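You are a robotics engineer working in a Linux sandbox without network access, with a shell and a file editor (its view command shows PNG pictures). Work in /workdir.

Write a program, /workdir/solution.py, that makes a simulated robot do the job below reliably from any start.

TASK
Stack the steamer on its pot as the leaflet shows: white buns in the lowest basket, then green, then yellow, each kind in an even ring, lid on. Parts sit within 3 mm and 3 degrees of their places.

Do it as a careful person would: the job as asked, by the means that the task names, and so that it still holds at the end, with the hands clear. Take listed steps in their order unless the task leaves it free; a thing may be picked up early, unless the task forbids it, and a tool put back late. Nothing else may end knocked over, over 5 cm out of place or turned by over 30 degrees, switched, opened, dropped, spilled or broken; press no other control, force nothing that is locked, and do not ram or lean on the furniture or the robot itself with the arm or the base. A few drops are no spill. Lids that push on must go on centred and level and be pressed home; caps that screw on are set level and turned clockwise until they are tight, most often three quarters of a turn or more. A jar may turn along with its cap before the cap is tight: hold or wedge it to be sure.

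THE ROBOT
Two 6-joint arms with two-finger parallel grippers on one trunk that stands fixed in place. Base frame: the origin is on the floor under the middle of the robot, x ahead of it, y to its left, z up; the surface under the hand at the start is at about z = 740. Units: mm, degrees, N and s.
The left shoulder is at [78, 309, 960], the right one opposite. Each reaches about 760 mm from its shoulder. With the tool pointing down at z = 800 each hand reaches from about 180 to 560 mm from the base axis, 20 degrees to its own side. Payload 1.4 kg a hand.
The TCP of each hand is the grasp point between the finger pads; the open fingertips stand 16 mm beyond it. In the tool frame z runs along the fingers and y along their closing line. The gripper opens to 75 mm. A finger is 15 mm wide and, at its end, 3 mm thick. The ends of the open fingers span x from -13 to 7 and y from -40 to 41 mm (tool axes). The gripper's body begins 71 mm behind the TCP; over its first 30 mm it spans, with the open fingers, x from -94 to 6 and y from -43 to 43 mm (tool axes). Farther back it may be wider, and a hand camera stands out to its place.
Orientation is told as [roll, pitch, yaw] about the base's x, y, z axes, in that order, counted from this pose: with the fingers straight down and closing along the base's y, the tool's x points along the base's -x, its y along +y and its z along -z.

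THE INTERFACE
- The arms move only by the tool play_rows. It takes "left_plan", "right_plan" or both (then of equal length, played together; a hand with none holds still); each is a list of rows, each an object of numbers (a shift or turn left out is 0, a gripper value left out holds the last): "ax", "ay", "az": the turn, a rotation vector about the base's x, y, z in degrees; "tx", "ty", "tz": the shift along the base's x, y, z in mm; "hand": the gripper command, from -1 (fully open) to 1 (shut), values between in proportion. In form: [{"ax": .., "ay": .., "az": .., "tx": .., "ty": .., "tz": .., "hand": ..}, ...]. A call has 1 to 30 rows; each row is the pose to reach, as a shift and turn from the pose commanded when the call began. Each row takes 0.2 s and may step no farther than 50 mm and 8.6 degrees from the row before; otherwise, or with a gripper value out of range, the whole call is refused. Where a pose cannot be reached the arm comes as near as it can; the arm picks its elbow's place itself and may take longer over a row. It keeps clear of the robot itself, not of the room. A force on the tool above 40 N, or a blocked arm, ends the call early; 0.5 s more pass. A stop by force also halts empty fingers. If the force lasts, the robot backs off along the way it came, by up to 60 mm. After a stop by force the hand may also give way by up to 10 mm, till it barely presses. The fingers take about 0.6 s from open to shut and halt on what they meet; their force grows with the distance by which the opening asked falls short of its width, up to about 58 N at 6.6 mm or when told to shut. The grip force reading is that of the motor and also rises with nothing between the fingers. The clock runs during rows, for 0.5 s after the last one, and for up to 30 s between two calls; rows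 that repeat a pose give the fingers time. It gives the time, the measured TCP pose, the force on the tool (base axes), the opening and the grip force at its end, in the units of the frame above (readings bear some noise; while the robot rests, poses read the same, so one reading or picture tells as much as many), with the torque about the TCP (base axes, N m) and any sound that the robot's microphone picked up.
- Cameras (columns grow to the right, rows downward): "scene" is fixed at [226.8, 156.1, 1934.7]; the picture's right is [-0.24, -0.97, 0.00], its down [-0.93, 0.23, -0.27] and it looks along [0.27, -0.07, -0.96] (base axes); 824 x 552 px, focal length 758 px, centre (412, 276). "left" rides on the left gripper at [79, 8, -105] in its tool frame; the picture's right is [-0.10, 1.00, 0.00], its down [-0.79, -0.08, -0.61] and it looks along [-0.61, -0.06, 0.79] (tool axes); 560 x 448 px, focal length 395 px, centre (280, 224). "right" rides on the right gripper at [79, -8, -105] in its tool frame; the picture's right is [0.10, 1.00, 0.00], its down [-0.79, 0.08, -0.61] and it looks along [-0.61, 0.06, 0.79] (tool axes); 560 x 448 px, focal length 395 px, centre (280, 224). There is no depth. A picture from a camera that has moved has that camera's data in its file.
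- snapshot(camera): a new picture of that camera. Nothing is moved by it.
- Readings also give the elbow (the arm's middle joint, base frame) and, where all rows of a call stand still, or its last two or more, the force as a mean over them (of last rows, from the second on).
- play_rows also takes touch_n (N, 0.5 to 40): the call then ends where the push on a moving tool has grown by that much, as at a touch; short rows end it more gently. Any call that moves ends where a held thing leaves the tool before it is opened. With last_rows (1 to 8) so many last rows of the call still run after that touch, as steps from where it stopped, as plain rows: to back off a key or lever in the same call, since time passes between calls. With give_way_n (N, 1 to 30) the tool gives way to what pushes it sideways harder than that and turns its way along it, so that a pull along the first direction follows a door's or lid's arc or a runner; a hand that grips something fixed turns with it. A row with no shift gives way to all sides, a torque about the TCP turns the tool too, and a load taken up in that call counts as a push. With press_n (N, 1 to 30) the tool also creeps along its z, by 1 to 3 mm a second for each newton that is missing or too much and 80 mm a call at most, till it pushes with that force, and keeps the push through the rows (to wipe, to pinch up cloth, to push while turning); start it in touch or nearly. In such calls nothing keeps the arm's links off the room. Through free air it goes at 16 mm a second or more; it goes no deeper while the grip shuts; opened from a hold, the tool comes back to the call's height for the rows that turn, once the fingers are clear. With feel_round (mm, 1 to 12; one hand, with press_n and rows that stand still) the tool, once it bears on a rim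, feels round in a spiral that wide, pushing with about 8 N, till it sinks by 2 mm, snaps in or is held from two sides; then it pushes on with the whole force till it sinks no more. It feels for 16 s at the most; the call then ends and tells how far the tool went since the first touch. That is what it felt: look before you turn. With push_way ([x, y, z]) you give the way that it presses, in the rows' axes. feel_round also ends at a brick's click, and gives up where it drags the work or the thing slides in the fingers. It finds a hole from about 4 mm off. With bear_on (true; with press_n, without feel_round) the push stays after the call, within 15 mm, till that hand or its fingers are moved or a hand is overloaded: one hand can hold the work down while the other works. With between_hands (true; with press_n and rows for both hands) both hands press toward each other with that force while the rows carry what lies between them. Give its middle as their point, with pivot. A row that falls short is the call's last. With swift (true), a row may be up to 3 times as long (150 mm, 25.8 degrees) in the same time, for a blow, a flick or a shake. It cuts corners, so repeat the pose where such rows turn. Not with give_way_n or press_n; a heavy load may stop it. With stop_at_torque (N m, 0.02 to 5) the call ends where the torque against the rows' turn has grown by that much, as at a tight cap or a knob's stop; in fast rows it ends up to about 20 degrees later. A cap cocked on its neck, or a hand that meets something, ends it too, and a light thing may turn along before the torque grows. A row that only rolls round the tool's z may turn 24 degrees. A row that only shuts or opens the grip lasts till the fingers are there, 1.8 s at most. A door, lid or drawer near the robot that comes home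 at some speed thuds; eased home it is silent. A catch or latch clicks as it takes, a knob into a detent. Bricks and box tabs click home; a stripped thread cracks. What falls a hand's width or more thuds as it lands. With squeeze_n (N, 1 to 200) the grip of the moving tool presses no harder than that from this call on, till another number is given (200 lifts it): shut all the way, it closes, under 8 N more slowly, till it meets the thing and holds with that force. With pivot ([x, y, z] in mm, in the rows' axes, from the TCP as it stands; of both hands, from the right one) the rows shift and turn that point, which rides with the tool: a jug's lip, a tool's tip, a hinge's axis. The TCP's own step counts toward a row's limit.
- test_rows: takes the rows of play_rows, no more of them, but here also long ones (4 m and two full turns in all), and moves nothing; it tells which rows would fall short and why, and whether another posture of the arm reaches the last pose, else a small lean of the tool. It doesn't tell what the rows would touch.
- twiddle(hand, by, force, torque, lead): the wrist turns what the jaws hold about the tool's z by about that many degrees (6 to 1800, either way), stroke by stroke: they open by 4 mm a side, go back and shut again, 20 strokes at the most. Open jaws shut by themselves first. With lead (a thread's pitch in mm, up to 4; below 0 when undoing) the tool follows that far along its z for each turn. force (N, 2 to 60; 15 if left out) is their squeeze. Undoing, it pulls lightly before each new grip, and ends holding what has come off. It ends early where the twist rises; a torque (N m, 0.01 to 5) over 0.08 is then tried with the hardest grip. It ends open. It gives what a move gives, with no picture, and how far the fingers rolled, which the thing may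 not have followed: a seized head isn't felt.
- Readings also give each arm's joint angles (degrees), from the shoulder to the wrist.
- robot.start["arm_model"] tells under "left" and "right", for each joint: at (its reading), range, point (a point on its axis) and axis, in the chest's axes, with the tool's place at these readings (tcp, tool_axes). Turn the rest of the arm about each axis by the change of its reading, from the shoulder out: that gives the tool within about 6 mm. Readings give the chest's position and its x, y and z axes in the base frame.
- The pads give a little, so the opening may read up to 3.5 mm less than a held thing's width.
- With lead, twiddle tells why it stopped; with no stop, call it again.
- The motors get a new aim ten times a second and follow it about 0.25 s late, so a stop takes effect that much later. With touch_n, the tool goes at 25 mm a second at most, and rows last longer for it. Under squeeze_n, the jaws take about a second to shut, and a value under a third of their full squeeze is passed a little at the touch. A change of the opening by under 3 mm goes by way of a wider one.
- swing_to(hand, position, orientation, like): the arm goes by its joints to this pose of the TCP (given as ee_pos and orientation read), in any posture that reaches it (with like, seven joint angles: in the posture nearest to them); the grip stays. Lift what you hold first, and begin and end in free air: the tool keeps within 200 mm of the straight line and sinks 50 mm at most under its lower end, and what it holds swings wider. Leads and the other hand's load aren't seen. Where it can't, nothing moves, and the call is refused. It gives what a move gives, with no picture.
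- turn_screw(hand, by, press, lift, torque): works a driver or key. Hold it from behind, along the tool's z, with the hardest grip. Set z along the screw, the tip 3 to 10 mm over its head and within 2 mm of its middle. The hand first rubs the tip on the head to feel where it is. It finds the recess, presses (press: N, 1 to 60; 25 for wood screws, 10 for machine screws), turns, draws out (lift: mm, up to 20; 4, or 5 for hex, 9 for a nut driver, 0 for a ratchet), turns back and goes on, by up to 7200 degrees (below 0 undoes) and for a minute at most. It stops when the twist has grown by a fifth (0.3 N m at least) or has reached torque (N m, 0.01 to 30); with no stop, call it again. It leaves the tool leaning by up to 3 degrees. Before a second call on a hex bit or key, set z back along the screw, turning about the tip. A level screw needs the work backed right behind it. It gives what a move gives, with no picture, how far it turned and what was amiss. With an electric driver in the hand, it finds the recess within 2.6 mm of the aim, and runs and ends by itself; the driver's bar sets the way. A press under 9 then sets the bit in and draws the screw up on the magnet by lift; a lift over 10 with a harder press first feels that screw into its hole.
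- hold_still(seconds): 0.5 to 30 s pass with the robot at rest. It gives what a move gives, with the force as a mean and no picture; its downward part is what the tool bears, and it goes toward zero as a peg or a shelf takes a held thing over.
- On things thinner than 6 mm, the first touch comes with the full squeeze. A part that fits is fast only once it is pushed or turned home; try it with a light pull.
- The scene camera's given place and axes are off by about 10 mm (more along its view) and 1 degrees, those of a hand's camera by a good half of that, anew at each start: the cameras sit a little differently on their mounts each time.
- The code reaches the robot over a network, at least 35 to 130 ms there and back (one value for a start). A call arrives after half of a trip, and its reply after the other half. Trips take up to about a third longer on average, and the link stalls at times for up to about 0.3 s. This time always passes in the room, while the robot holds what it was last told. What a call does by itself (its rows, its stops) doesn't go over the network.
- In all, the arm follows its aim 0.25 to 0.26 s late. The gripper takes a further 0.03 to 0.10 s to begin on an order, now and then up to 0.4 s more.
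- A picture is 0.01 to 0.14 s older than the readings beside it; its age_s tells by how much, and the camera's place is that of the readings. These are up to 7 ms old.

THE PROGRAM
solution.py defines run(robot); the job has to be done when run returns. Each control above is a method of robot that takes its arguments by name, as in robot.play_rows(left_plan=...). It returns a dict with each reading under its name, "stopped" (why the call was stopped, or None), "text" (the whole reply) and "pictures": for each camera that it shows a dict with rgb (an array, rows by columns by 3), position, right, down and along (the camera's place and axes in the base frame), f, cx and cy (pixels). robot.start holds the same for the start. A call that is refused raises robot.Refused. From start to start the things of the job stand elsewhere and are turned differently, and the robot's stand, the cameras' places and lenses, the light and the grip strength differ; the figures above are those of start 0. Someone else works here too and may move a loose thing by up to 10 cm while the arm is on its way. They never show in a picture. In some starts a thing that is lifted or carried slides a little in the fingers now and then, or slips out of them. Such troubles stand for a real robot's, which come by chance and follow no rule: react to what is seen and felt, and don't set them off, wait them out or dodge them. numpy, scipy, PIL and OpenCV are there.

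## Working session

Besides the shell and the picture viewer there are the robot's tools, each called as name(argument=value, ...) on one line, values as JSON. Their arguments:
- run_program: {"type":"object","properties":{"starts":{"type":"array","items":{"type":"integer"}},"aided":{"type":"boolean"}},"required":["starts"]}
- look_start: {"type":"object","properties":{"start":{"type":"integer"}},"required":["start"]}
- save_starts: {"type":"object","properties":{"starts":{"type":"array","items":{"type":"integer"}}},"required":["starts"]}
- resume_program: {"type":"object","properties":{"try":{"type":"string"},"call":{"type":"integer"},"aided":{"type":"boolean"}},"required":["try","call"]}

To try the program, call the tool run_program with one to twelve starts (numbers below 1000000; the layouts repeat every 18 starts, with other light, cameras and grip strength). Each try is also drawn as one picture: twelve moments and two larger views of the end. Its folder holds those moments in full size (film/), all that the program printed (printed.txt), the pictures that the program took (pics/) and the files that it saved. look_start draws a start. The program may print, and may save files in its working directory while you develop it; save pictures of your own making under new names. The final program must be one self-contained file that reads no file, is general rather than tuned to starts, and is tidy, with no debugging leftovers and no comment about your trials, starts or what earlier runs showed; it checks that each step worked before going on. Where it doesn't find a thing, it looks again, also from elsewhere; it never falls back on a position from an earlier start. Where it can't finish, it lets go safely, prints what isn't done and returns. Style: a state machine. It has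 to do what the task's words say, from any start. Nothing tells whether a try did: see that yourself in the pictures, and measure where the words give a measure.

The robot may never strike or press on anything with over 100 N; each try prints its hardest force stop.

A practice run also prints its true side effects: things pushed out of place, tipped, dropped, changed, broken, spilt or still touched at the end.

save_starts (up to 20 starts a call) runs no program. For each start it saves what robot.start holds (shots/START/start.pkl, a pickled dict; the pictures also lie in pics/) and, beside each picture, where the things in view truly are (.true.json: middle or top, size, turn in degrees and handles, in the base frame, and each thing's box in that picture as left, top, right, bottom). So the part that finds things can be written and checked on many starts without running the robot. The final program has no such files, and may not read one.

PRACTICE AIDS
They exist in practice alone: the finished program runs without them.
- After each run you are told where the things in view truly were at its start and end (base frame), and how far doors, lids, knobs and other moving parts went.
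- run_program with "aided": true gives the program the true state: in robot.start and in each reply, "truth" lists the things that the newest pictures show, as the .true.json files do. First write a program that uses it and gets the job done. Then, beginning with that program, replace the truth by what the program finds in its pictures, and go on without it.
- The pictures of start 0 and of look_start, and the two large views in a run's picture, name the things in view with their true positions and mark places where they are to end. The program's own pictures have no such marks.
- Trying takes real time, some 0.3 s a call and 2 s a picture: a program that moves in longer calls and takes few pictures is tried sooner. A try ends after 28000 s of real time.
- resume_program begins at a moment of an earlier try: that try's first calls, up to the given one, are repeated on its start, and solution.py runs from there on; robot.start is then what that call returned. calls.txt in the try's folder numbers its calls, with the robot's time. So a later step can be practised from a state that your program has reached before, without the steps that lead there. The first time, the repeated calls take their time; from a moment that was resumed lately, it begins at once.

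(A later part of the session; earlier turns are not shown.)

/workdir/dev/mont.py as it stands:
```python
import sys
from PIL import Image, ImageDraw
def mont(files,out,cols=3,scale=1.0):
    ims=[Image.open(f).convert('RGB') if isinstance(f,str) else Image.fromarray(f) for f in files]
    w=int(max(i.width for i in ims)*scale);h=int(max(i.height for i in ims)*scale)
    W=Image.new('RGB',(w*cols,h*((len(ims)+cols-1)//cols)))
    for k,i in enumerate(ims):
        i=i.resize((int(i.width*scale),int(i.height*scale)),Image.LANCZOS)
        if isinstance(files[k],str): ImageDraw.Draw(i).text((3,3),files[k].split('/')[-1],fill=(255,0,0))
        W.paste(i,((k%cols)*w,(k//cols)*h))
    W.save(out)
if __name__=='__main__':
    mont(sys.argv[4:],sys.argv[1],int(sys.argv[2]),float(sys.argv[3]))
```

```bash
cd /workdir; sed -n 260,500p dev/src/h_job.py; cat dev/src/z_dev.py; cat dev/lib.py dev/log.sh
```

```text
        if thing not in self.look(inside=world.in_stack(planned)):
            return self.inspect
        if thing.apart(planned) > 6 or (kind in RIMS and abs(wrap(thing.yaw - planned_yaw, 180)) > 3):
            thing.failed_grips.clear()
            return self.choose
        self.lower(thing.middle + offset, axes, (rise / 2, 8), across=1.0)
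        dbg_pose(self, 'before grip')  #DBG
        hand.grip(0, squeeze_n=SQUEEZE[kind])
        hand.take_hold(thing)
        dbg_pose(self, 'gripped')  #DBG
        world.things.remove(thing)
        position, axes = hand.pose
        hand.slide(position + rise_at(world, kind, planned) * UP, axes)
        self.stack_sighted = False
        if not hand.holds():
            raise Trouble("the part is not in the hand")
        if kind in RIMS:
            self.view()
        return self.sight_stack if kind in RIMS and self.goal.base else self.carry

    def inspect(self):
        """Looks from farther off for a part that was not where it should be."""
        thing = self.thing
        self.hand.grip(75)
        if thing not in self.look_at(thing.middle, 280, 25, wide=thing.kind in RIMS,
                                     inside=self.world.in_stack(thing.middle)):
            self.world.things.remove(thing)
        raise Trouble("the part was not where it had been seen")

    def over_goal(self):
        """Settles how the held part is to be turned; returns the tool's pose above its place."""
        self.yaw = plan_set_down(self.world, self.hand, self.goal.middle, self.goal.yaw)
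        if self.yaw is None:
            raise Trouble("the part cannot be set down as it is held")
        return self.placing(rise_at(self.world, self.goal.kind, self.goal.middle) * UP)

    def sight_stack(self):
        """Looks past the held part at the top of the stack, from near its place or else from farther off."""
        for up in (0, 100):
            angles = peep(self.world, self.hand, self.last_view, *self.over_goal(), up)
            if angles is not None:
                self.travel(angles)
                if self.world.top in self.look(wide=up > 0, inside=up > 0):
                    self.stack_sighted = True
                    return self.carry
        self.stack_lost = True
        raise Trouble("the stack is not in its place")

    def find_stack(self):
        """Looks for the top of the stack with an empty hand."""
        top = self.world.top
        self.use("left")
        self.hand.grip(75)
        for distance, slant in ((260, 15), (340, 25), (400, 35)):
            if top in self.look_at(top.middle, distance, slant, wide=True, inside=True):
                self.stack_lost = False
                return self.choose
        raise Trouble("the stack does not show")

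    def carry(self):
        """Brings the held part over its place and looks at both."""
        goal = self.goal
        self.travel_to(*self.over_goal())
        seen = self.look()
        if goal.base and not (goal.base in seen or self.stack_sighted):
            return self.sight_stack
        return self.seat if goal.base and goal.kind in RIMS else self.set_down

    def set_down(self):
        """Lowers the held part till it nearly stands."""
        rise = rise_at(self.world, self.goal.kind, self.goal.middle)
        error = self.lower(*self.placing(1.0 * UP), (rise / 2, 8), point=self.hand.hold.middle, across=0.6, up=0.9)
        dbg_pose(self, 'set down', error.round(1))  #DBG
        return self.release

    def seat(self):
        """Dips one side of a part's foot into the rim below, moves it home and levels it."""
        hand, hold = self.hand, self.hand.hold
        position, axes = self.placing(0)
        away = unit((self.goal.middle - (position if hold.kind == "basket" else hand.kinematics.base)) * [1, 1, 0])
        foot = hold.middle - MIDDLES[hold.kind] * hold.axes[:, 2]

        def dipped(tilt, forward, gap):
            lift = BASKET_RIM[1] * np.sin(np.radians(tilt)) + gap
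            return self.placing(forward * away + lift * UP, turn(tilt * np.cross(UP, away)))

        for beyond in (0.7, 2.0, 3.3):
            hand.settle(*dipped(6, -3.5, FOOT + 2), point=foot, across=0.7, up=1.5, tries=4)
            dbg_pose(self, 'above seat')  #DBG
            for stage in ((6, -3.5, 0), (6, beyond, 0), (3, beyond, 0), (0, beyond, -1.5)):
                hand.slide(*dipped(*stage))
            position, axes = self.placing(0)
            if hand.pose[0][2] - position[2] > 2.5:
                hand.slide(*dipped(0, beyond, -1.5))
            dbg_pose(self, 'pressed', (hand.pose[0] - position).round(1))  #DBG
            if hand.pose[0][2] - position[2] < 2.5:
                error = hand.settle(*self.placing(2 * UP), point=foot, across=0.45, up=1.2, tries=5)
                dbg_pose(self, 'seated', error.round(1))  #DBG
                return self.release
            hand.slide(*dipped(0, beyond, FOOT + 6))
        raise Trouble("the part does not sink into the rim")

    def release(self):
        """Opens the fingers a little and draws them up."""
        hand, world, goal, hold = self.hand, self.world, self.goal, self.hand.hold
        position, axes = hand.pose
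        hand.grip(OPEN_TO_LEAVE[goal.kind])
        dbg_pose(self, 'released')  #DBG
        hand.hold = None
        self.thing = world.add(goal.kind, position + axes @ hold.middle)
        self.thing.suppose(position + axes @ hold.middle, bearing(axes @ hold.axes[:, 0]))
        if goal.kind in OUTLINES or not goal.base:
            self.thing.stands_at(*world.surface(goal.middle))
        hand.slide(position + 12 * UP, axes, 6)
        hand.slide(position + (rise_at(world, goal.kind, goal.middle) + 8) * UP, axes)
        if goal.base is None:
            return self.choose
        return self.check_buns if goal.kind in OUTLINES else self.check_seat

    def check_buns(self):
        """Looks into the top basket till every bun in it has shown."""
        world = self.world
        self.hand.grip(75)
        unseen = [bun for bun in world.of_kind(self.goal.kind) if world.in_stack(bun.middle)]
        for bun in unseen:
            world.belief.loosen(bun.indices[:2], 1.0)
        for distance, slant in ((240, 18), (280, 6), (260, 26)):
            seen = self.look_at(world.top.middle - 30 * UP, distance, slant, wide=slant < 10, inside=True)
            dbg('CHECK', self.goal.kind, [(t.middle - min((s.middle for s in self.slots()), key=t.apart)).round(1).tolist() for t in seen if t.kind == self.goal.kind and world.in_stack(t.middle)])  #DBG
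            unseen = [bun for bun in unseen if bun not in seen]
            if not unseen:
                return self.choose
        dbg('UNSEEN', [b.middle.round(1) for b in unseen])  #DBG
        world.things = [thing for thing in world.things if thing not in unseen]
        raise Trouble("a bun does not show in the basket")

    def check_seat(self):
        """Looks whether the part just put on the stack lies level, centred and in line."""
        world, thing, goal, below = self.world, self.thing, self.goal, self.world.top
        self.hand.grip(75)
        with world.leaving_out(below):
            seen = any(thing in self.look_at(thing.middle - 10 * UP, distance, slant, wide=slant > 25)
                       and thing.yaw_spread < 1 for distance, slant in ((215, 20), (250, 10), (300, 30)))
        turned = wrap(thing.yaw - below.yaw - self.pot_in_top[2], 180)
        pot = below.middle + about(2, below.yaw) @ np.r_[self.pot_in_top[:2], 0]
        dbg('CHECK', goal.kind, seen, (thing.middle - goal.middle).round(1), 'from pot', (thing.middle - pot)[:2].round(1), round(turned, 1), thing.axis.round(3))  #DBG
        if not (seen and thing.axis[2] == 1 and abs(thing.middle[2] - goal.middle[2]) < 2.5
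                and thing.apart(goal.middle) < 5):
            raise Trouble("the part does not sit in the rim")
        if (abs(turned) > widened(YAW_TOLERANCE, self.seat_retries)
                or thing.apart(pot) > widened(CENTRE_TOLERANCE, self.seat_retries)):
            miss = np.r_[((thing.middle - goal.middle) @ about(2, below.yaw))[:2], wrap(thing.yaw - goal.yaw, 180)]
            self.aim_off = np.clip(self.aim_off - 0.6 * miss, -1.5, 1.5)
            self.seat_retries += 1
            raise Trouble("the part does not sit true on the stack")
        self.pot_in_top = np.r_[((pot - thing.middle) @ about(2, thing.yaw))[:2], -turned]
        self.aim_off, self.bun_retries, self.seat_retries = np.zeros(3), 0, 0
        world.pile_on(thing)
        return self.choose

    def search(self):
        """Looks for missing parts: in the stack, and then over the table, from where one was lost."""
        world = self.world
        spots = world.CELLS[::10, ::10].reshape(-1, 3)
        away = np.stack([np.linalg.norm((spots - self.hands[name].kinematics.base)[:, :2], axis=1) for name in HANDS])
        left_over = (away.min(0) < REACH) & (spots[:, 0] > 170)
        if world.layers:
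            self.use("left")
            self.hand.grip(75)
            self.look_at(world.top.middle - 30 * UP, 260, 15, wide=True, inside=True)
        near = self.hand.pose[0] if self.lost_at is None else self.lost_at
        while world.missing() and left_over.any():
            other_hand = away[HANDS.index(self.hand.name)] > 600
            index = np.argmin(np.linalg.norm(spots - near, axis=1) + 150 * other_hand + 9999 * ~left_over)
            self.use(HANDS[np.argmin(away[:, index])] if other_hand[index] else self.hand.name)
            self.hand.grip(75)
            angles = viewpoint(world, self.hand, spots[index], 340, 15)
            if angles is not None:
                self.travel(angles)
                self.look(wide=any(kind in RIMS for kind in world.missing()))
                left_over &= ~world.shows(self.last_view, spots)
            left_over &= np.linalg.norm(spots - spots[index], axis=1) > 60
        self.sought, self.lost_at = world.missing(), None
        return self.choose

    def recover(self):
        """Lifts the hand clear after a setback and has it put aside what it still holds."""
        hand, world = self.hand, self.world
        position, axes = hand.pose
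        hand.slide(position + 15 * UP, axes)
        dbg_after(self)  #DBG
        if hand.hold and not hand.holds():
            hand.hold, self.lost_at = None, position
        if not hand.hold:
            return self.choose
        for place in self.free_places(hand.hold.kind, position):
            if plan_set_down(world, hand, place, None) is not None:
                self.goal = Goal(hand.hold.kind, place)
                return self.carry
        return self.give_up

    def give_up(self):
        """Lets go of what is held on whatever lies under it, and tells what is left to do."""
        hand, world = self.hand, self.world
        with suppress(Trouble, self.refusal):
            position, axes = hand.pose
            if hand.hold:
                lowest = (position + hand.hold.points() @ axes.T)[:, 2].min()
                hand.slide(position + (TABLE_Z - lowest) * UP, axes, 5, touch_n=8)
                hand.grip(OPEN_TO_TAKE[hand.hold.kind])
                hand.hold = None
                hand.slide(hand.pose[0] + 50 * UP, axes)
            self.park()
        steps = [step for kind, _, _ in LAYERS for step in (f"the basket for the {kind} buns", f"the {kind} buns")]
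        done = max(2 * world.layers - 1, 0)
        print(f"Not done: {', '.join(steps[done:] + ['the lid'])}. Last trouble: {self.last_trouble}.")
        return None

    def finish(self):
        self.park()
        print("The steamer is stacked and filled.")
        return None


def run(robot):
    robot = dbg_robot(robot)  #DBG
    Job(robot).run()


# ---- development only
import pickle as _pickle, time as _time
_LOG = open('debug.txt', 'w'); _CALLS = [0, 0.0, None]; _N = [0]
_NM = {'white': 'pork bun', 'green': 'spinach bun', 'yellow': 'open dumpling', 'pot': 'steamer pot', 'basket': 'bamboo basket', 'lid': 'bamboo lid'}
def dbg(*a):
    print('[%d %.0f %.0f]' % (_CALLS[0], _CALLS[1], _time.process_time()), *a, file=_LOG, flush=True)
def tool_text(axes):
    z, y, x = Rotation.from_matrix(axes @ TOOL_DOWN).as_euler('ZYX', degrees=True)
    return '(%.0f %.0f %.0f)' % (z, -y, x)
class _Robot:
    def __init__(s, r): s.r = r; s.start = r.start; s.Refused = r.Refused; s.f = open('calls.pkl', 'wb'); _pickle.dump(('start', {}, _plain(r.start)), s.f)
    def __getattr__(s, n):
        def call(**k):
            o = getattr(s.r, n)(**k); _CALLS[0] += 1; _CALLS[1] = o.get('t', _CALLS[1]); _CALLS[2] = o.get('truth', _CALLS[2])
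            if 't' in o: _CALLS[3:] = [o]
            if o.get('sound') or 'ound' in o.get('text', ''): dbg('SOUND', [l for l in o['text'].splitlines() if 'ound' in l])
            _pickle.dump((n, k, _plain(o)), s.f); s.f.flush(); return o
        return call
def _plain(o):
    o = dict(o)
    if 'pictures' in o: o['pictures'] = {c: {k: v for k, v in p.items() if k != 'rgb'} for c, p in o['pictures'].items()}
    return o
def dbg_robot(r): return _Robot(r)
_VIEWS = open('views.pkl', 'wb')
def dbg_view(job, view):
    h = job.hand; _N[0] += 1
    _pickle.dump(dict(call=_CALLS[0], hand=h.name, f=view.f, position=view.position, axes=view.axes, grey=view.grey, width=h.width, angles=h.angles, pose=h.pose, mount=h.mount,
        hold=h.hold and dict(h.hold.__dict__), things=[(t.kind, t.middle, t.yaw, t.axis, t is job.world.top) for t in job.world.things], truth=_CALLS[2]), _VIEWS); _VIEWS.flush()
    job._before = h.pose
def dbg_seen(job, view, seen):
    p, R = job.hand.pose
    dbg(' look', job.hand.name, p.round(0), tool_text(R), 'jump', (p - job._before[0]).round(1), rotvec_of(R @ job._before[1].T).round(1), ''.join(t.kind[0] for t in seen))
    if _CALLS[2]:
        E = []
        for t in seen:
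            c = [np.r_[x['centre'][:2], x['foot_top_z'][0] + MIDDLES[t.kind], x['yaw']] for x in _CALLS[2] if x['name'] == _NM[t.kind]]
            if c:
                c = min(c, key=lambda c: np.linalg.norm(c[:3] - t.middle))
                if np.linalg.norm(c[:3] - t.middle) < 40 and job.world.in_stack(t.middle): E.append((t.kind[0], c.tolist(), (t.middle - c[:3]).round(1).tolist()) + ((round(float(wrap(t.yaw - c[3] - 90, 180)), 1),) if t.kind not in OUTLINES else ()))
        if E: dbg('   truth', *E)
def dbg_pose(job, tag, *more):
    h = job.hand; p, R = h.pose; o = _CALLS[3]
    dbg('  ' + tag, p.round(1), tool_text(R), 'w', h.width, o[h.name + '_gripper_force'], 'F', o[h.name + '_wrist_force'], 'lag', (h.commanded[0] - h.read[0]).round(1), *more, *([('held', (p + R @ h.hold.middle).round(1).tolist())] if h.hold else []))
def dbg_world(job):
    for t in job.world.things: dbg('  thing', t.kind, t.middle.round(1), round(t.yaw, 1))
    dbg('  trays', [(c.round(0).tolist(), round(bearing(m[:, 0]))) for c, m in job.world.trays])
    for h in job.hands.values(): dbg('  errors', h.name, job.world.belief.mean[h.model.indices].round(1).tolist(), h.mount[0].round(1), h.mount_support)
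    _pickle.dump(dict(mean=job.world.belief.mean, cov=job.world.belief.cov, things=[(t.kind, t.indices) for t in job.world.things], trays=job.world.trays, table=job.world.table, mounts={n: h.mount for n, h in job.hands.items()}), open('world.pkl', 'wb'))
def dbg_hook(job): pass
def dbg_after(job): pass
import sys,glob,json,pickle,numpy as np,os
from PIL import Image
def load(upto='y'):
    src=''.join(open(f).read() for f in sorted(glob.glob('/workdir/dev/src/[a-%s]_*.py'%upto)))
    src=''.join(l for l in src.splitlines(True) if '#DBG' not in l)
    g={}; exec(compile(src,'sol','exec'),g); return g
def pic(path):
    j=json.load(open(path[:-4]+'.json')); j['rgb']=np.array(Image.open(path).convert('RGB')); return j
def unpickle(p):
    out=[];f=open(p,'rb')
    while True:
        try: out.append(pickle.load(f))
        except EOFError: return out
def sub(name,a,b,n=1):
    p='/workdir/dev/src/'+name; s=open(p).read(); assert s.count(a)>=1,(name,a); assert n==0 or s.count(a)==1,('many',name,a); open(p,'w').write(s.replace(a,b))
#!/bin/bash
# brief log
grep -E "CHOSEN|TROUBLE|CUT|CHECK|moved|turned|UNSEEN|route score|STATE (search|give|insp|fin)" runs/$1/debug.txt | cut -c1-${2:-170}
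```

```bash
cd /workdir; dev/log.sh 012_start7 200; cat dev/t11.py; cat dev/show.py; ls runs/012_start7 | head -20; cat runs/012_start7/printed.txt | tail -20
```

```text
[28 52 14]    moved basket [622.7 384.  797.7] [630.  395.7 790.6]
[28 52 14] CHOSEN left basket [456.6 384.8 797.1] tool (-12 20 0) goal [551.7 181.4 862. ] 2.13342444975982
[59 87 16] CHECK basket True [1.2 1.5 0.7] from pot [1.2 1.5] -0.0 [0. 0. 1.]
[59 87 16] TROUBLE the part does not sit true on the stack 
[60 88 16] CHOSEN left basket [552.5 181.2 862.7] tool (-6 20 0) goal [551.3 179.7 862. ] 1.9743267935108075
[94 125 19] CHECK basket True [-0.   0.2  1.2] from pot [-0.   0.2] -0.1 [0. 0. 1.]
[94 125 20] CHOSEN left white [387.9 187.8 753.4] tool (-6 10 -0) goal [520.1 201.1 833.1] None
[116 156 22] CHECK white [[0.1, -0.0, -0.2]]
[116 156 23] CHOSEN left white [ 485.  -120.8  757.1] tool (-162 -10 7) goal [521.4 156.4 832.5] None
[140 194 25] CHECK white [[0.3, 0.3, -0.2], [1.4, 1.3, 0.2]]
[140 194 26] CHOSEN left white [ 564.3 -159.3  757.4] tool (-42 48 -0) goal [562.3 215.9 832.6] None
[165 229 27] CHECK white [[-0.4, 0.4, 0.1], [0.3, 0.5, -0.3], [1.4, 1.4, 0.0]]
[165 229 28] CHOSEN left white [637.4  31.3 757.5] tool (6 45 0) goal [564.1 143.4 832.8] None
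[190 263 29] CHECK white [[1.3, 1.2, 0.3], [-0.0, -0.1, 0.0], [-0.4, 1.2, 0.2], [-0.6, -0.1, 0.3]]
[191 271 31] CHOSEN right white [ 576.5 -267.1  753.2] tool (6 15 -0) goal [436.  32. 757.] None
[214 302 33] CHOSEN left white [436.   31.8 757. ] tool (-36 40 0) goal [589.6 180.2 832.5] None
[237 335 35] CHECK white [[-0.6, 0.3, 0.6], [1.3, 1.5, 0.6], [0.2, 0.4, 0.4], [-0.3, 1.5, 0.7], [0.9, 1.6, 0.2]]
[237 335 35] CHOSEN left basket [458.  548.4 797.9] tool (36 20 0) goal [551.4 178.8 909.2] 1.7793052692773497
[267 377 38] CHECK basket True [ 0.1 -0.4  0.6] from pot [ 0.1 -0.4] -0.3 [0. 0. 1.]
[267 377 40] CHOSEN left green [ 408.1 -101.7  756.6] tool (-36 10 0) goal [519.8 200.1 879.9] None
[288 410 42] CHECK green [[-0.1, -1.5, -0.3]]
[289 419 46] CHOSEN right green [ 373.6 -253.9  752.8] tool (60 10 0) goal [420.  32. 757.] None
[307 448 48] CHOSEN left green [420.2  32.5 757.1] tool (-36 5 -7) goal [521.3 155.2 879.6] None
[317 466 49]    moved basket [551.5 178.4 909.5] [555.2 179.  911. ]
[328 477 50] CUT left None t: 476.9
[330 479 50] CUT left None t: 479.3
[330 479 50] TROUBLE the arm was stopped on its way 
[331 480 50] CUT left None t: 480.1
[331 480 50] STATE search
[333 482 50] CUT left None t: 481.9
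[333 482 50] TROUBLE the arm was stopped on its way 
[334 483 50] CUT left None t: 482.7
[334 483 50] STATE search
[337 487 54] CHOSEN left green [525.3 156.6 879.6] tool (18 15 -7) goal [522.8 154.9 879.8] None
[342 499 55] CUT left None t: 499.1
[362 520 56] CHECK green [[1.0, -0.3, -0.2], [-0.7, -0.0, 0.2]]
[362 520 57] CHOSEN left green [ 453.8 -286.7  752.8] tool (-66 53 -0) goal [562.7 215.3 879.7] None
[386 558 59] CHECK green [[1.5, 0.1, 0.0], [-0.7, -0.0, 0.1], [0.9, -0.2, -0.4]]
[387 565 62] CHOSEN right green [ 636.8 -153.   756.8] tool (18 35 -0) goal [436.  32. 757.] None
[406 594 64] CHOSEN left green [435.7  32.  757. ] tool (-42 45 0) goal [564.9 142.9 879.9] None
[425 623 67] CHECK green [[-0.6, -0.0, 0.2], [0.4, -0.7, -0.1], [-0.4, -1.5, 0.1], [1.4, -0.5, 0.1]]
[426 632 70] CHOSEN right green [ 700.8 -153.7  752.6] tool (12 45 0) goal [436.  32. 757.] None
[449 665 72] CHOSEN left green [435.9  32.2 757. ] tool (-42 45 0) goal [589.9 180.1 879.7] None
[475 700 75] CHECK green [[1.5, -0.0, 0.2], [-0.6, -0.2, 0.2], [-1.1, 0.1, 0.1], [-0.2, -0.9, 0.3], [0.7, -0.3, -0.1]]
[475 700 75] CHOSEN left basket [621.  382.3 798. ] tool (49 20 -2) goal [551.6 178.7 956.7] 2.298333648751901
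[512 744 77] CHECK basket True [-1.2 -0.4  0.1] from pot [-1.2 -0.4] -0.1 [0. 0. 1.]
[512 744 78] CHOSEN left yellow [ 346.1 -148.2  752.7] tool (-6 20 0) goal [516.2 177.1 926.8] None
[535 779 80] CHECK yellow [[-0.7, -0.8, 0.2]]
[535 779 80] CHOSEN left yellow [652.7 -27.9 756.9] tool (0 50 0) goal [550.1 213.9 926.6] None
[557 814 83] CHECK yellow [[-0.8, -0.7, 0.2], [-0.3, -0.9, 0.4]]
[557 814 84] CHOSEN left yellow [404.3 -48.9 757.1] tool (-12 45 0) goal [553.1 144.5 926.7] None
[583 852 87] CHECK yellow [[-0.8, -0.7, 0.3], [-0.4, -1.1, 0.4], [-0.2, 1.0, 0.3]]
[583 852 87] CHOSEN left yellow [343.4 -61.8 752.9] tool (-6 30 -0) goal [586.5 180.3 926.6] None
[610 891 90] CHECK yellow [[-0.6, 1.1, 0.3], [-0.8, -0.9, 0.4], [-0.4, -1.0, 0.6], [0.5, 0.8, 0.3]]
[610 891 91] CHOSEN left lid [621.1 548.2 768. ] tool (90 -0 -35) goal [551.9 179.1 973.6] 2.325054863859621
[640 932 95]    moved lid [551.8 179.4 975.9] [555.8 178.8 978.1]
[640 932 96] CHECK lid True [ 3.9 -0.2  4.5] from pot [ 3.4 -0.3] -1.4 [-0.102  0.03   0.994]
[640 932 96] TROUBLE the part does not sit in the rim 
[641 933 96] CHOSEN left lid [555.7 178.9 978. ] tool (-89 2 36) goal [551.9 179.1 973.6] 2.313776514041533
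[684 979 99] TROUBLE the part does not sink into the rim 
[698 1000 105] CHOSEN left lid [485.  417.  768.1] tool (-3 -0 30) goal [551.9 179.  973.6] 2.305707366945706
[727 1032 109] CHECK lid True [-0.5 -0.8 -0. ] from pot [-0.9 -0.8] -0.1 [0. 0. 1.]
[727 1032 109] STATE finish
import sys; sys.path.insert(0,'/workdir/dev')
from show import *
np.set_printoptions(precision=1,suppress=True,linewidth=200)
F='runs/011_start6'; ims=[]
for V in unpickle(F+'/views.pkl'):
    H=V['hold']
    if H and H['kind']=='lid':
        v,V=getview(F,V['call']); v.position,v.axes=V['mount']
        ax=H['axes'][:,2]; m=H['middle'].copy(); m[1]=-(23*ax)[1]
        f=fit_held(v,'lid',m,ax)
        lev=tilt_to(f.axis); y=weave_yaw(v,f); 
        print(V['call'],m,f.origin,np.degrees(f.axis-ax),round(f.support,2),round(f.seen,2),None if y is None else round(wrap(y-bearing(H['axes'][:,0]@lev),180),1))
        im=v.rgb.astype(np.uint8).copy()
        for r,h in((64,0),(70,-.8),(70,-16.2)): dots(im,v.project(circle(v,f,r,h)[0]),(0,0,255))
        ims.append(im)
mont(ims[:6],'/tmp/m.png',3,1.0)
"""python3 dev/show.py run cols scale call call ... : pictures with the believed things drawn"""
import sys; sys.path.insert(0,'/workdir/dev')
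from lib import *
from mont import mont
import cv2
G=load(); globals().update({k:v for k,v in G.items() if k[0]!='_'})
def files(folder):
    calls=unpickle(folder+'/calls.pkl')
    fs=sorted((f for f in glob.glob(folder+'/pics/*.png') if not os.path.basename(f).startswith('000')),key=lambda f:int(os.path.basename(f).split('_')[0]))
    return dict(zip([i for i,c in enumerate(calls) if c[0]=='snapshot'],fs))
def getview(folder,call,mask=True):
    F=files(folder); V={v['call']:v for v in unpickle(folder+'/views.pkl')}[call]
    v=View(pic(F[call]),V['grey']); v.position,v.axes=V['position'],V['axes']
    if mask: v.hide(*[V['pose'][0]+h@V['pose'][1].T for h in hand_hulls(V['width'])])
    return v,V
def dots(im,px,col,r=1):
    for p in px:
        if abs(p).max()<5000: cv2.circle(im,(int(p[0]*16),int(p[1]*16)),r*16,col,-1,cv2.LINE_AA,4)
def draw(folder,call,marks=True):
    v,V=getview(folder,call); im=v.rgb.astype(np.uint8).copy()
    T=list(V['things'])
    if V['hold']: T.append((V['hold']['kind'],V['pose'][0]+V['pose'][1]@V['hold']['middle'],0,V['pose'][1]@V['hold']['axes'][:,2],False))
    for k,m,y,a,st in T if marks else []:
        f=Fit(m,a)
        if (m-v.position)@v.axes[:,2]<20: continue
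        if k in OUTLINES: dots(im,v.project(bun_contour(v,k,f,24)[0]),(255,0,0))
        else:
            for r in RIMS.get(k,(70,)):
                P=circle(v,f,r)[0]; dots(im,v.project(P[(P-v.position)@v.axes[:,2]>5]),(0,0,255))
    cv2.putText(im,str(call),(5,20),0,0.7,(255,0,0),2)
    return im
if __name__=='__main__':
    a=[x for x in sys.argv[4:] if x!='raw']
    mont([draw(sys.argv[1],int(c),'raw' not in sys.argv) for c in a],'/tmp/m.png',int(sys.argv[2]),float(sys.argv[3]))
calls.pkl
calls.txt
debug.txt
film
film.png
pics
printed.txt
solution.py
views.pkl
world.pkl
The steamer is stacked and filled.
```

```bash
cd /workdir; awk -F'[][ ]' '$2>=610' runs/012_start7/debug.txt | grep -v "slide" | cut -c1-220
```

```text
left_joint angles: [13.7, 58.2, 0.0, 23.1, 78.6, 86.0, 23.9]
left_joint angles: [13.5, 50.5, 0.0, 34.9, 82.8, 85.9, 23.9]
left_joint angles: [13.6, 50.2, 0.0, 34.6, 82.8, 85.9, 23.8]
left_joint angles: [13.4, 47.2, 0.0, 33.6, 82.9, 85.9, 23.9]
left_joint angles: [13.6, 47.0, 0.0, 32.5, 82.6, 86.0, 23.9]
left_joint angles: [15.4, 40.0, 0.0, 69.2, 51.8, 92.5, 30.2]
[610 891 90]  look left [ 531.  179. 1045.] (100 -7 -13) jump [ 0.7 -0.2  0.1] [-0.  -0.2 -0. ] byyyy
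[610 891 90]    truth ('b', [553.0, 182.0, 956.0, -88.0], [-1.9, -3.3, 0.6], 0.2) ('y', [552.0, 216.0, 926.0, -62.0], [-2.1, -3.4, 1.2]) ('y', [589.0, 184.0, 926.0, 173.0], [-2.0, -2.9, 0.9])
[610 891 90] CHECK yellow [[-0.6, 1.1, 0.3], [-0.8, -0.9, 0.4], [-0.4, -1.0, 0.6], [0.5, 0.8, 0.3]]
[610 891 90] STATE choose
[610 891 91] CHOSEN left lid [621.1 548.2 768. ] tool (90 -0 -35) goal [551.9 179.1 973.6] 2.325054863859621
[610 891 91] STATE take
[613 900 91]  look left [618. 549. 843.] (91 1 -35) jump [-0.6  1.5  0.1] [0.2 0.  0.1] l
[616 904 91]   before grip [617.2 545.8 794.8] (90 -0 -35) w 29.9 0.1 F [7.0, 4.5, -1.8] lag [-0.3 -0.  -5.2]
[617 905 91]   gripped [618.3 544.5 792.4] (90 -0 -35) w 7.6 40.8 F [3.7, 3.6, 0.0] lag [-1.4  1.3 -2.9] ('held', [620.7, 548.0, 767.5])
[619 906 91]   hold lid [-3.6 12.3 21.7] fit [-2.7 12.3 21.7] tilt [-0.2  0.  -0. ] 0.92 0.6
[619 906 92]   hold yaw -2.5
[619 906 92] STATE sight_stack
[619 906 92]   set-down yaw 2.31264319485833 clear 36.0 tool (94 -0 -35)
[619 906 92]   peep [-113.  -41.    0.] 0.5416666666666666
[621 912 93]   hold lid [-2.7 12.3 21.7] fit [-3.7 13.  26.4] tilt [-0.1  2.3 -1.5] 0.68 0.61
[621 912 93]   hold yaw 1.4
[621 912 94]  look left [ 437.  136. 1023.] (94 1 -34) jump [ 0.2 -0.1  0.4] [-0.1 -0.1  0. ] b
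[621 912 94]    truth ('b', [553.0, 182.0, 956.0, -88.0], [-1.9, -3.3, 0.6], 0.2)
[621 912 94] STATE carry
[621 912 94]   set-down yaw 2.3091676512430683 clear 40.3 tool (93 0 -32)
[623 916 94]   hold lid [-3.7 13.  26.4] fit [-3.3 12.4 25.4] tilt [-0.5  0.6 -0.4] 0.65 0.61
[623 916 94]   hold yaw -0.5
[623 916 94]  look left [ 547.  175. 1027.] (93 1 -32) jump [0. 0. 0.] [0. 0. 0.] 
[623 916 94] STATE seat
[627 920 94]   above seat [ 551.6  175.4 1017.7] (93 2 -26) w 7.5 40.1 F [5.5, -2.9, 2.9] lag [0.3 1.  0.3] ('held', [551.2, 179.9, 989.6])
[631 923 95]   pressed [ 552.   175.6 1004.1] (94 0 -32) w 7.3 39.1 F [7.0, -1.8, 3.1] lag [-1.3  1.8 -1.5] [2.7 0.2 2.4] ('held', [555.0, 179.3, 976.0])
[634 926 95]   seated [ 549.4  175.7 1004. ] (93 0 -31) w 7.2 38.9 F [-1.5, 0.3, -0.7] lag [-1.8  2.  -2.2] [-0.2  0.2  0.3] ('held', [551.8, 179.4, 975.9])
[634 926 95] STATE release
[635 927 95]   released [ 549.7  176.  1004.2] (93 0 -31) w 29.6 0.0 F [1.6, -0.7, -0.2] lag [-2.1  1.7 -2.4] ('held', [552.1, 179.6, 976.1])
[637 928 95] STATE check_seat
[640 932 95]    surprise lid [551.8 179.4 975.9] [ 4.  -0.5  2.2] 52 [-0.102  0.03   0.994]
[640 932 95]    moved lid [551.8 179.4 975.9] [555.8 178.8 978.1]
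[640 932 96]  look left [ 540.  192. 1044.] (100 -7 -13) jump [-0.  0. -0.] [0. 0. 0.] l
[640 932 96] CHECK lid True [ 3.9 -0.2  4.5] from pot [ 3.4 -0.3] -1.4 [-0.102  0.03   0.994]
[640 932 96] TROUBLE the part does not sit in the rim 
[640 932 96] STATE recover
[641 933 96] STATE choose
[641 933 96] CHOSEN left lid [555.7 178.9 978. ] tool (-89 2 36) goal [551.9 179.1 973.6] 2.313776514041533
[641 933 96] STATE take
[645 943 97]  look left [ 550.  182. 1056.] (-89 2 35) jump [0.1 0.1 0.4] [ 0.  -0.1 -0. ] l
[648 947 97]   before grip [ 549.3  182.  1004.1] (-89 2 36) w 29.9 0.1 F [2.4, -1.0, 1.7] lag [-2.1  1.   0.4]
[649 948 97]   gripped [ 549.7  181.4 1005.1] (-89 2 36) w 7.9 39.6 F [-0.1, 1.1, -0.1] lag [-2.5  1.6 -0.7] ('held', [556.3, 178.7, 977.9])
[651 949 97]   hold lid [ -1.9 -10.9  25.8] fit [ -2.7 -10.3  24.4] tilt [ 1.4 -0.2 -0.1] 0.66 0.61
[651 949 97]   hold yaw -1.0
[651 949 97] STATE sight_stack
[651 949 97]   set-down yaw 2.312233471455554 clear 37.6 tool (-87 -1 30)
[651 949 97]   peep [-99.  36.   0.] 0.5416666666666666
[653 951 97]   hold lid [ -2.7 -10.3  24.4] fit [ -5.5 -10.4  24.9] tilt [-2.1 -0.5 -0.3] 0.91 0.65
[653 951 97]   hold yaw -0.3
[653 951 98]  look left [ 449.  217. 1024.] (-88 -1 29) jump [0.2 1.  0.4] [ 0.1 -0.1  0.2] b
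[653 951 98]    truth ('b', [553.0, 182.0, 956.0, -88.0], [-1.9, -3.4, 0.6], 0.2)
[653 951 98] STATE carry
[653 951 98]   set-down yaw 2.305707366945706 clear 37.7 tool (-87 1 30)
[655 954 98]   hold lid [ -5.5 -10.4  24.9] fit [ -5.5 -10.4  24.9] tilt [-0.1 -0.  -0. ] 0.92 0.64
[655 954 98]   hold yaw 0.0
[655 954 99]  look left [ 546.  183. 1026.] (-87 1 29) jump [0. 0. 0.] [0. 0. 0.] 
[655 954 99] STATE seat
[658 958 99]   above seat [ 550.6  184.  1017.5] (-87 -1 24) w 7.9 40.0 F [0.8, -0.3, 0.2] lag [-0.4  2.1 -2. ] ('held', [551.4, 179.1, 990.3])
[663 962 99]   pressed [ 550.   183.5 1002.9] (-87 1 30) w 7.4 39.4 F [2.6, -0.9, 5.0] lag [ 1.   2.4 -8.8] [ 1.7 -1.1  2.6] ('held', [554.0, 177.9, 976.2])
[668 966 99]   above seat [ 550.2  185.1 1015.5] (-87 -1 24) w 7.6 39.6 F [-1.4, -0.3, -1.8] lag [-0.4  0.8  4.3] ('held', [551.0, 180.2, 988.4])
[673 969 99]   pressed [ 552.6  184.3 1004. ] (-87 1 31) w 7.6 38.7 F [0.8, 0.4, 3.2] lag [ -6.8   3.9 -16. ] [ 4.3 -0.3  3.7] ('held', [556.7, 178.5, 977.4])
[678 974 99]   above seat [ 550.   184.6 1015.7] (-87 -1 24) w 7.6 39.0 F [-1.6, 1.6, -2.9] lag [0.7 1.6 5. ] ('held', [550.9, 179.7, 988.6])
[683 978 99]   pressed [ 552.6  182.9 1003.5] (-87 1 31) w 7.5 38.9 F [-1.5, 1.3, 1.7] lag [ -4.2   3.2 -16.3] [ 4.4 -1.7  3.2] ('held', [556.7, 177.1, 976.9])
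[684 979 99] TROUBLE the part does not sink into the rim 
[684 979 99] STATE recover
[685 980 103]   set-down yaw 87.0 clear 58.1 tool (-2 1 30)
[685 980 103] STATE carry
[685 980 103]   set-down yaw 87.0 clear 58.1 tool (-2 1 30)
[687 988 104]   hold lid [ -5.5 -10.4  24.9] fit [-5.5 -8.6 27. ] tilt [-0.1 -3.1 -1.7] 0.59 0.64
[687 988 104]   hold yaw -0.6
[687 988 105]  look left [480. 410. 824.] (-2 1 29) jump [0. 0. 0.] [0. 0. 0.] 
[687 988 105] STATE set_down
[695 997 105]   set down [478.8 412.9 798. ] (-1 1 26) w 7.5 38.7 F [4.3, -0.2, 0.7] lag [-7.4  1.6 -9.2] [1.  1.  1.1] ('held', [485.0, 417.0, 770.1])
[695 997 105] STATE release
[696 998 105]   released [478.8 412.1 797.8] (-1 1 26) w 29.5 0.0 F [2.2, -0.6, 0.5] lag [-7.4  2.4 -9. ] ('held', [485.0, 416.1, 769.9])
[698 1000 105] STATE choose
[698 1000 105] CHOSEN left lid [485.  417.  768.1] tool (-3 -0 30) goal [551.9 179.  973.6] 2.305707366945706
[698 1000 105] STATE take
[701 1003 106]  look left [483. 414. 846.] (-3 1 29) jump [-0.3  0.1  0.4] [ 0.1 -0.1  0.1] l
[704 1006 106]   before grip [483.7 413.  794.6] (-3 -0 30) w 29.5 0.2 F [1.1, 0.0, 1.1] lag [-2.2  0.3 -5.7]
[705 1008 106]   gripped [482.7 413.8 793.4] (-3 -1 30) w 7.4 45.2 F [-2.0, -0.7, 0.5] lag [-1.1 -0.5 -4.4] ('held', [486.9, 415.9, 767.8])
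[707 1009 106]   hold lid [ -4.4 -10.9  23.2] fit [ -4.3 -10.6  23.6] tilt [0.1 0.1 0. ] 0.95 0.63
[707 1009 106]   hold yaw -0.0
[707 1009 106] STATE sight_stack
[707 1009 106]   set-down yaw 2.4086589961112215 clear 37.0 tool (-88 -1 30)
[707 1009 106]   peep [-99.  36.   0.] 0.5416666666666666
[709 1014 106]   hold lid [ -4.3 -10.6  23.6] fit [ -4.3 -10.6  23.5] tilt [ 0.  -0.1 -0.1] 0.94 0.63
[709 1014 106]   hold yaw 0.1
[709 1014 107]  look left [ 449.  221. 1024.] (-87 -1 29) jump [0.3 0.6 0.5] [ 0.1 -0.1  0.1] b
[709 1014 107]    truth ('b', [552.0, 183.0, 956.0, -88.0], [-1.1, -4.4, 0.6], 0.3)
[709 1014 107] STATE carry
[709 1014 107]   set-down yaw 2.4072664522828786 clear 37.0 tool (-88 -1 30)
[711 1017 107]   hold lid [ -4.3 -10.6  23.5] fit [ -4.3 -10.6  23.5] tilt [-0.1  0.   0. ] 0.92 0.63
[711 1017 107]   hold yaw -0.0
[711 1017 108]  look left [ 548.  183. 1026.] (-88 -0 29) jump [0. 0. 0.] [0. 0. 0.] 
[711 1017 108] STATE seat
[712 1019 108]   above seat [ 550.6  182.4 1015.5] (-88 -2 25) w 7.4 45.7 F [-5.0, 3.3, -3.6] lag [ 0.2  0.2 -0.6] ('held', [551.0, 179.1, 989.6])
[716 1022 108]   pressed [ 549.8  182.1 1001.2] (-88 -1 31) w 7.4 45.2 F [9.3, -4.0, 4.9] lag [ 1.5  1.4 -3.2] [ 1.1 -0.7  1.9] ('held', [553.0, 178.3, 975.5])
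[721 1026 108]   seated [ 549.3  182.9 1000.4] (-88 -1 30) w 7.4 45.4 F [4.0, -2.1, 1.3] lag [0.7 0.2 1.5] [ 0.6 -0.  -0.9] ('held', [552.3, 179.1, 974.7])
[721 1026 108] STATE release
[722 1027 108]   released [ 550.4  182.2 1003.2] (-88 -1 31) w 30.4 0.1 F [-1.5, 0.8, 0.2] lag [-0.4  0.9 -1.4] ('held', [553.5, 178.3, 977.5])
[724 1029 108] STATE check_seat
[727 1032 109]  look left [ 524.  170. 1034.] (-120 -14 11) jump [0.1 0.  0.1] [-0. -0.  0.] l
[727 1032 109] CHECK lid True [-0.5 -0.8 -0. ] from pot [-0.9 -0.8] -0.1 [0. 0. 1.]
[727 1032 109] STATE choose
[727 1032 109] STATE finish
```

```bash
cd /workdir; cat dev/seatlog.py; python3 dev/seatlog.py 012_start7 653 686 "bamboo lid" | cut -c1-200; python3 dev/seatlog.py 012_start7 709 727 "bamboo lid" | cut -c1-200
```

```text
import sys,re; sys.path.insert(0,'/workdir/dev')
from lib import *
F='runs/'+sys.argv[1]; C=unpickle(F+'/calls.pkl'); a,b=int(sys.argv[2]),int(sys.argv[3]); name=sys.argv[4] if len(sys.argv)>4 else 'bamboo basket'
L={}
for l in open(F+'/debug.txt'):
    m=re.match(r'\[(\d+) \d+ \d+\] (.*)',l)
    if m and 'STATE' not in l and 'truth' not in l: L.setdefault(int(m[1]),[]).append(re.sub(r'\s+',' ',m[2]))
for i in range(a,b+1):
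    T=[t for t in C[i][2].get('truth',[]) if t['name']==name and t['centre'][2]>815]
    t=max(T,key=lambda t:t['centre'][2]) if T else None
    print(i,t and (t['centre'],t['yaw'],t['tilt']),' | '.join(L.get(i,[]))[:210])
653 None  hold lid [ -2.7 -10.3 24.4] fit [ -5.5 -10.4 24.9] tilt [-2.1 -0.5 -0.3] 0.91 0.65 |  hold yaw -0.3 |  look left [ 449. 217. 1024.] (-88 -1 29) jump [0.2 1. 0.4] [ 0.1 -0.1 0.2] b |  set-dow
654 None 
655 None  hold lid [ -5.5 -10.4 24.9] fit [ -5.5 -10.4 24.9] tilt [-0.1 -0. -0. ] 0.92 0.64 |  hold yaw 0.0 |  look left [ 546. 183. 1026.] (-87 1 29) jump [0. 0. 0.] [0. 0. 0.] 
656 None  slide [ 3.7 1.6 -10.1] [1.8 4.8 0.4] err [ 1.2 -0.2 0.9] lag [ 0.4 2.2 -0.8]
657 None  slide [-0.9 0.2 -0.8] [ 0.3 0.5 -0. ] err [0.8 0.2 1.1] lag [-0.1 1.8 -1.6]
658 None  slide [-0.6 -0.2 -0.8] [0.1 0. 0.1] err [ 0.5 -0.2 0.6] lag [-0.4 2.1 -2. ] |  above seat [ 550.6 184. 1017.5] (-87 -1 24) w 7.9 40.0 F [0.8, -0.3, 0.2] lag [-0.4 2.1 -2. ] ('held', [551.4, 
659 None  slide [-0.6 0.2 -9.6] [-0.1 -0.1 0.1] err [ 0.4 0.1 -3.4] lag [-0.8 2. 1.6]
660 None  slide [ 3.7 -1.1 3.6] [-0.3 -0.6 0.1] err [-2.3 0.4 -0. ] lag [1.5 1.6 1.6]
661 None  slide [-0.4 0.2 -3. ] [-0.8 -2.9 -0.2] err [-1.5 -0.6 0.9] lag [2.9 2.2 0.9]
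662 None  slide [-1.3 1.2 -5.5] [-0.7 -3.4 -0. ] err [0.9 0.6 5.3] lag [ 2. 1.5 -4.5]
663 None  slide [-0.9 -0.7 -5.4] [ 0.2 0.4 -0.2] err [ 1.1 -0.9 4.1] lag [ 1. 2.4 -8.8] |  pressed [ 550. 183.5 1002.9] (-87 1 30) w 7.4 39.4 F [2.6, -0.9, 5.0] lag [ 1. 2.4 -8.8] [ 1.7 -1.1 2.6] ('he
664 None  slide [-0.9 1. 10.2] [0.1 0.8 0.2] err [-0.1 1. -9. ] lag [1.1 1.4 0.3]
665 None  slide [ 1.5 -1.3 11.4] [ 1.3 5.5 -0. ] err [ 1.4 -1.2 1.6] lag [-0.2 2.6 -1.3]
666 None  slide [-1. 0.9 -1.2] [-0.1 0.1 -0. ] err [ 0.1 -0.1 -3.4] lag [0.1 2.5 2.6]
667 None  slide [-0. 0.1 2.6] [-0.2 -0.4 -0. ] err [ 0.3 0.8 -1.6] lag [-0.2 1.6 3.3]
668 None  slide [-0.3 -0.6 1.2] [ 0.1 -0.2 -0.1] err [ 0.2 0.9 -1.4] lag [-0.4 0.8 4.3] |  above seat [ 550.2 185.1 1015.5] (-87 -1 24) w 7.6 39.6 F [-1.4, -0.3, -1.8] lag [-0.4 0.8 4.3] ('held', [551
669 None  slide [-0.3 -1. -7.6] [ 0.1 -0.3 -0.1] err [-1.6 -0.4 1. ] lag [1.2 1.2 3.3]
670 None  slide [ 6.8 -0.9 -0.9] [0.1 0. 0.4] err [ 0.1 -0.2 4.6] lag [ 1.1 1.3 -1.5]
671 None  slide [-2.7 0.8 -7.9] [-0.4 -2.1 0.1] err [ 3.6 -1.5 2.7] lag [-2.4 2.8 -4.3]
672 None  slide [-6.3 2.1 -7.6] [-0.6 -2.6 -0. ] err [ 2.1 -1.3 5.9] lag [ -4.5 4.1 -10.5]
673 None  slide [-2.1 1.3 -6.2] [ 0.6 1.4 -0.1] err [2.4 0.1 5.2] lag [ -6.8 3.9 -16. ] |  pressed [ 552.6 184.3 1004. ] (-87 1 31) w 7.6 38.7 F [0.8, 0.4, 3.2] lag [ -6.8 3.9 -16. ] [ 4.3 -0.3 3.7] (
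674 None  slide [-2.3 -0.1 9. ] [ 0.5 1.1 -0.1] err [-0.1 -0.3 -8.8] lag [-6.7 4.3 -7.1]
675 None  slide [ 0.2 0.4 11.2] [ 1.4 5.3 -0.1] err [-6.5 3.7 -6.2] lag [-0.3 0.5 -0.3]
676 None  slide [ 4.8 -2.8 5.1] [-0.9 -1.8 0.1] err [-3. -0.7 -3.1] lag [1.1 2.2 1.4]
677 None  slide [2.2 0.6 2.6] [-0.4 -0.9 0.3] err [-0.5 0.1 -4.2] lag [0.8 2. 4.9]
678 None  slide [ 0.3 -0. 3.2] [-0.2 -0.4 -0. ] err [ 0. 0.4 -1.2] lag [0.7 1.6 5. ] |  above seat [ 550. 184.6 1015.7] (-87 -1 24) w 7.6 39.0 F [-1.6, 1.6, -2.9] lag [0.7 1.6 5. ] ('held', [550.9, 17
679 None  slide [-0.1 -0.4 -7.8] [-0.1 -0.1 -0. ] err [-0.4 0.3 0.8] lag [1.1 1.3 4.2]
680 None  slide [ 7. -2. -0.7] [-0.1 -0.1 -0. ] err [0.1 0.1 6.9] lag [ 1. 1.1 -2.9]
681 None  slide [ -2.8 0.5 -10.2] [-0.1 -1.9 0. ] err [ 2. -1.1 2.2] lag [-1. 2.2 -5.2]
682 None  slide [-4.7 1.7 -7.1] [-0.5 -2.4 -0. ] err [ 2.1 -0.1 6. ] lag [ -3.1 2.3 -11.4]
683 None  slide [-2.1 0.1 -6.2] [0.5 0.5 0. ] err [ 1.2 -0.9 4.7] lag [ -4.2 3.2 -16.3] |  pressed [ 552.6 182.9 1003.5] (-87 1 31) w 7.5 38.9 F [-1.5, 1.3, 1.7] lag [ -4.2 3.2 -16.3] [ 4.4 -1.7 3.2] 
684 None  slide [-1. 1. 9.5] [0.5 1.1 0. ] err [-0.8 -0.2 -8.9] lag [-3.3 3.4 -7.3] | TROUBLE the part does not sink into the rim 
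685 None  slide [ 0.1 0.1 15. ] [ 0. -0. 0.] err [-3.7 1.7 -7.8] lag [0.3 1.8 0.9] |  set-down yaw 87.0 clear 58.1 tool (-2 1 30) |  set-down yaw 87.0 clear 58.1 tool (-2 1 30)
686 None 
709 None  hold lid [ -4.3 -10.6 23.6] fit [ -4.3 -10.6 23.5] tilt [ 0. -0.1 -0.1] 0.94 0.63 |  hold yaw 0.1 |  look left [ 449. 221. 1024.] (-87 -1 29) jump [0.3 0.6 0.5] [ 0.1 -0.1 0.1] b |  set-down
710 None 
711 None  hold lid [ -4.3 -10.6 23.5] fit [ -4.3 -10.6 23.5] tilt [-0.1 0. 0. ] 0.92 0.63 |  hold yaw -0.0 |  look left [ 548. 183. 1026.] (-88 -0 29) jump [0. 0. 0.] [0. 0. 0.] 
712 None  slide [ 2.4 -0.4 -11.2] [2.1 4.8 0.2] err [ 0.2 -0.1 -0.2] lag [ 0.2 0.2 -0.6] |  above seat [ 550.6 182.4 1015.5] (-88 -2 25) w 7.4 45.7 F [-5.0, 3.3, -3.6] lag [ 0.2 0.2 -0.6] ('held', [55
713 None  slide [-0.2 0. -8.9] [0.2 0.2 0.2] err [ 1.2 -1.1 -1.4] lag [-0.9 1.4 0.8]
714 None  slide [2.9 0.1 1.5] [-0.1 -0. 0. ] err [-2. 1.2 1.9] lag [ 1.1 0.2 -1.1]
715 None  slide [-0.6 -0.6 -5. ] [-0.9 -2.8 -0. ] err [-0.8 -0.6 -1.3] lag [1.9 0.8 0.3]
716 None  slide [-1.9 1.3 -3.3] [-1. -3.6 0.1] err [ 0.4 -0.6 3.4] lag [ 1.5 1.4 -3.2] |  pressed [ 549.8 182.1 1001.2] (-88 -1 31) w 7.4 45.2 F [9.3, -4.0, 4.9] lag [ 1.5 1.4 -3.2] [ 1.1 -0.7 1.9] ('
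717 None  slide [-1.1 0.7 -0. ] [0.1 0.6 0.2] err [ 0.8 0.5 -1.7] lag [ 0.8 0.8 -1.5]
718 None  slide [-0.6 -0.4 1.3] [ 0.1 0.1 -0.2] err [ 0.8 0.7 -1.4] lag [ 0.2 0.2 -0.6]
719 None  slide [-0.6 -0.6 1. ] [ 0.1 0.2 -0.2] err [-0.6 0.6 -1.6] lag [ 0.9 -0.3 0.8]
720 None  slide [ 0.4 -0.5 1.3] [-0. -0.3 -0.1] err [-0.6 -0.4 -0.2] lag [1.4 0.3 0.6]
721 None  slide [0.4 0.3 0.2] [-0. -0.2 -0. ] err [ 0.6 0.1 -0.9] lag [0.7 0.2 1.5] |  seated [ 549.3 182.9 1000.4] (-88 -1 30) w 7.4 45.4 F [4.0, -2.1, 1.3] lag [0.7 0.2 1.5] [ 0.6 -0. -0.9] ('held',
722 None  released [ 550.4 182.2 1003.2] (-88 -1 31) w 30.4 0.1 F [-1.5, 0.8, 0.2] lag [-0.4 0.9 -1.4] ('held', [553.5, 178.3, 977.5])
723 None  slide [-1. 0.8 9.1] [0.1 0.2 0. ] err [ 0.1 -0.2 -3.1] lag [-0.5 1.1 1.7]
724 None  slide [ 0. 0.4 25.1] [-0. 0.2 0. ] err [0. 1.7 5.3] lag [-0.5 -0.7 -3.7]
725 None 
726 None 
727 None  look left [ 524. 170. 1034.] (-120 -14 11) jump [0.1 0. 0.1] [-0. -0. 0.] l | CHECK lid True [-0.5 -0.8 -0. ] from pot [-0.9 -0.8] -0.1 [0. 0. 1.]
```

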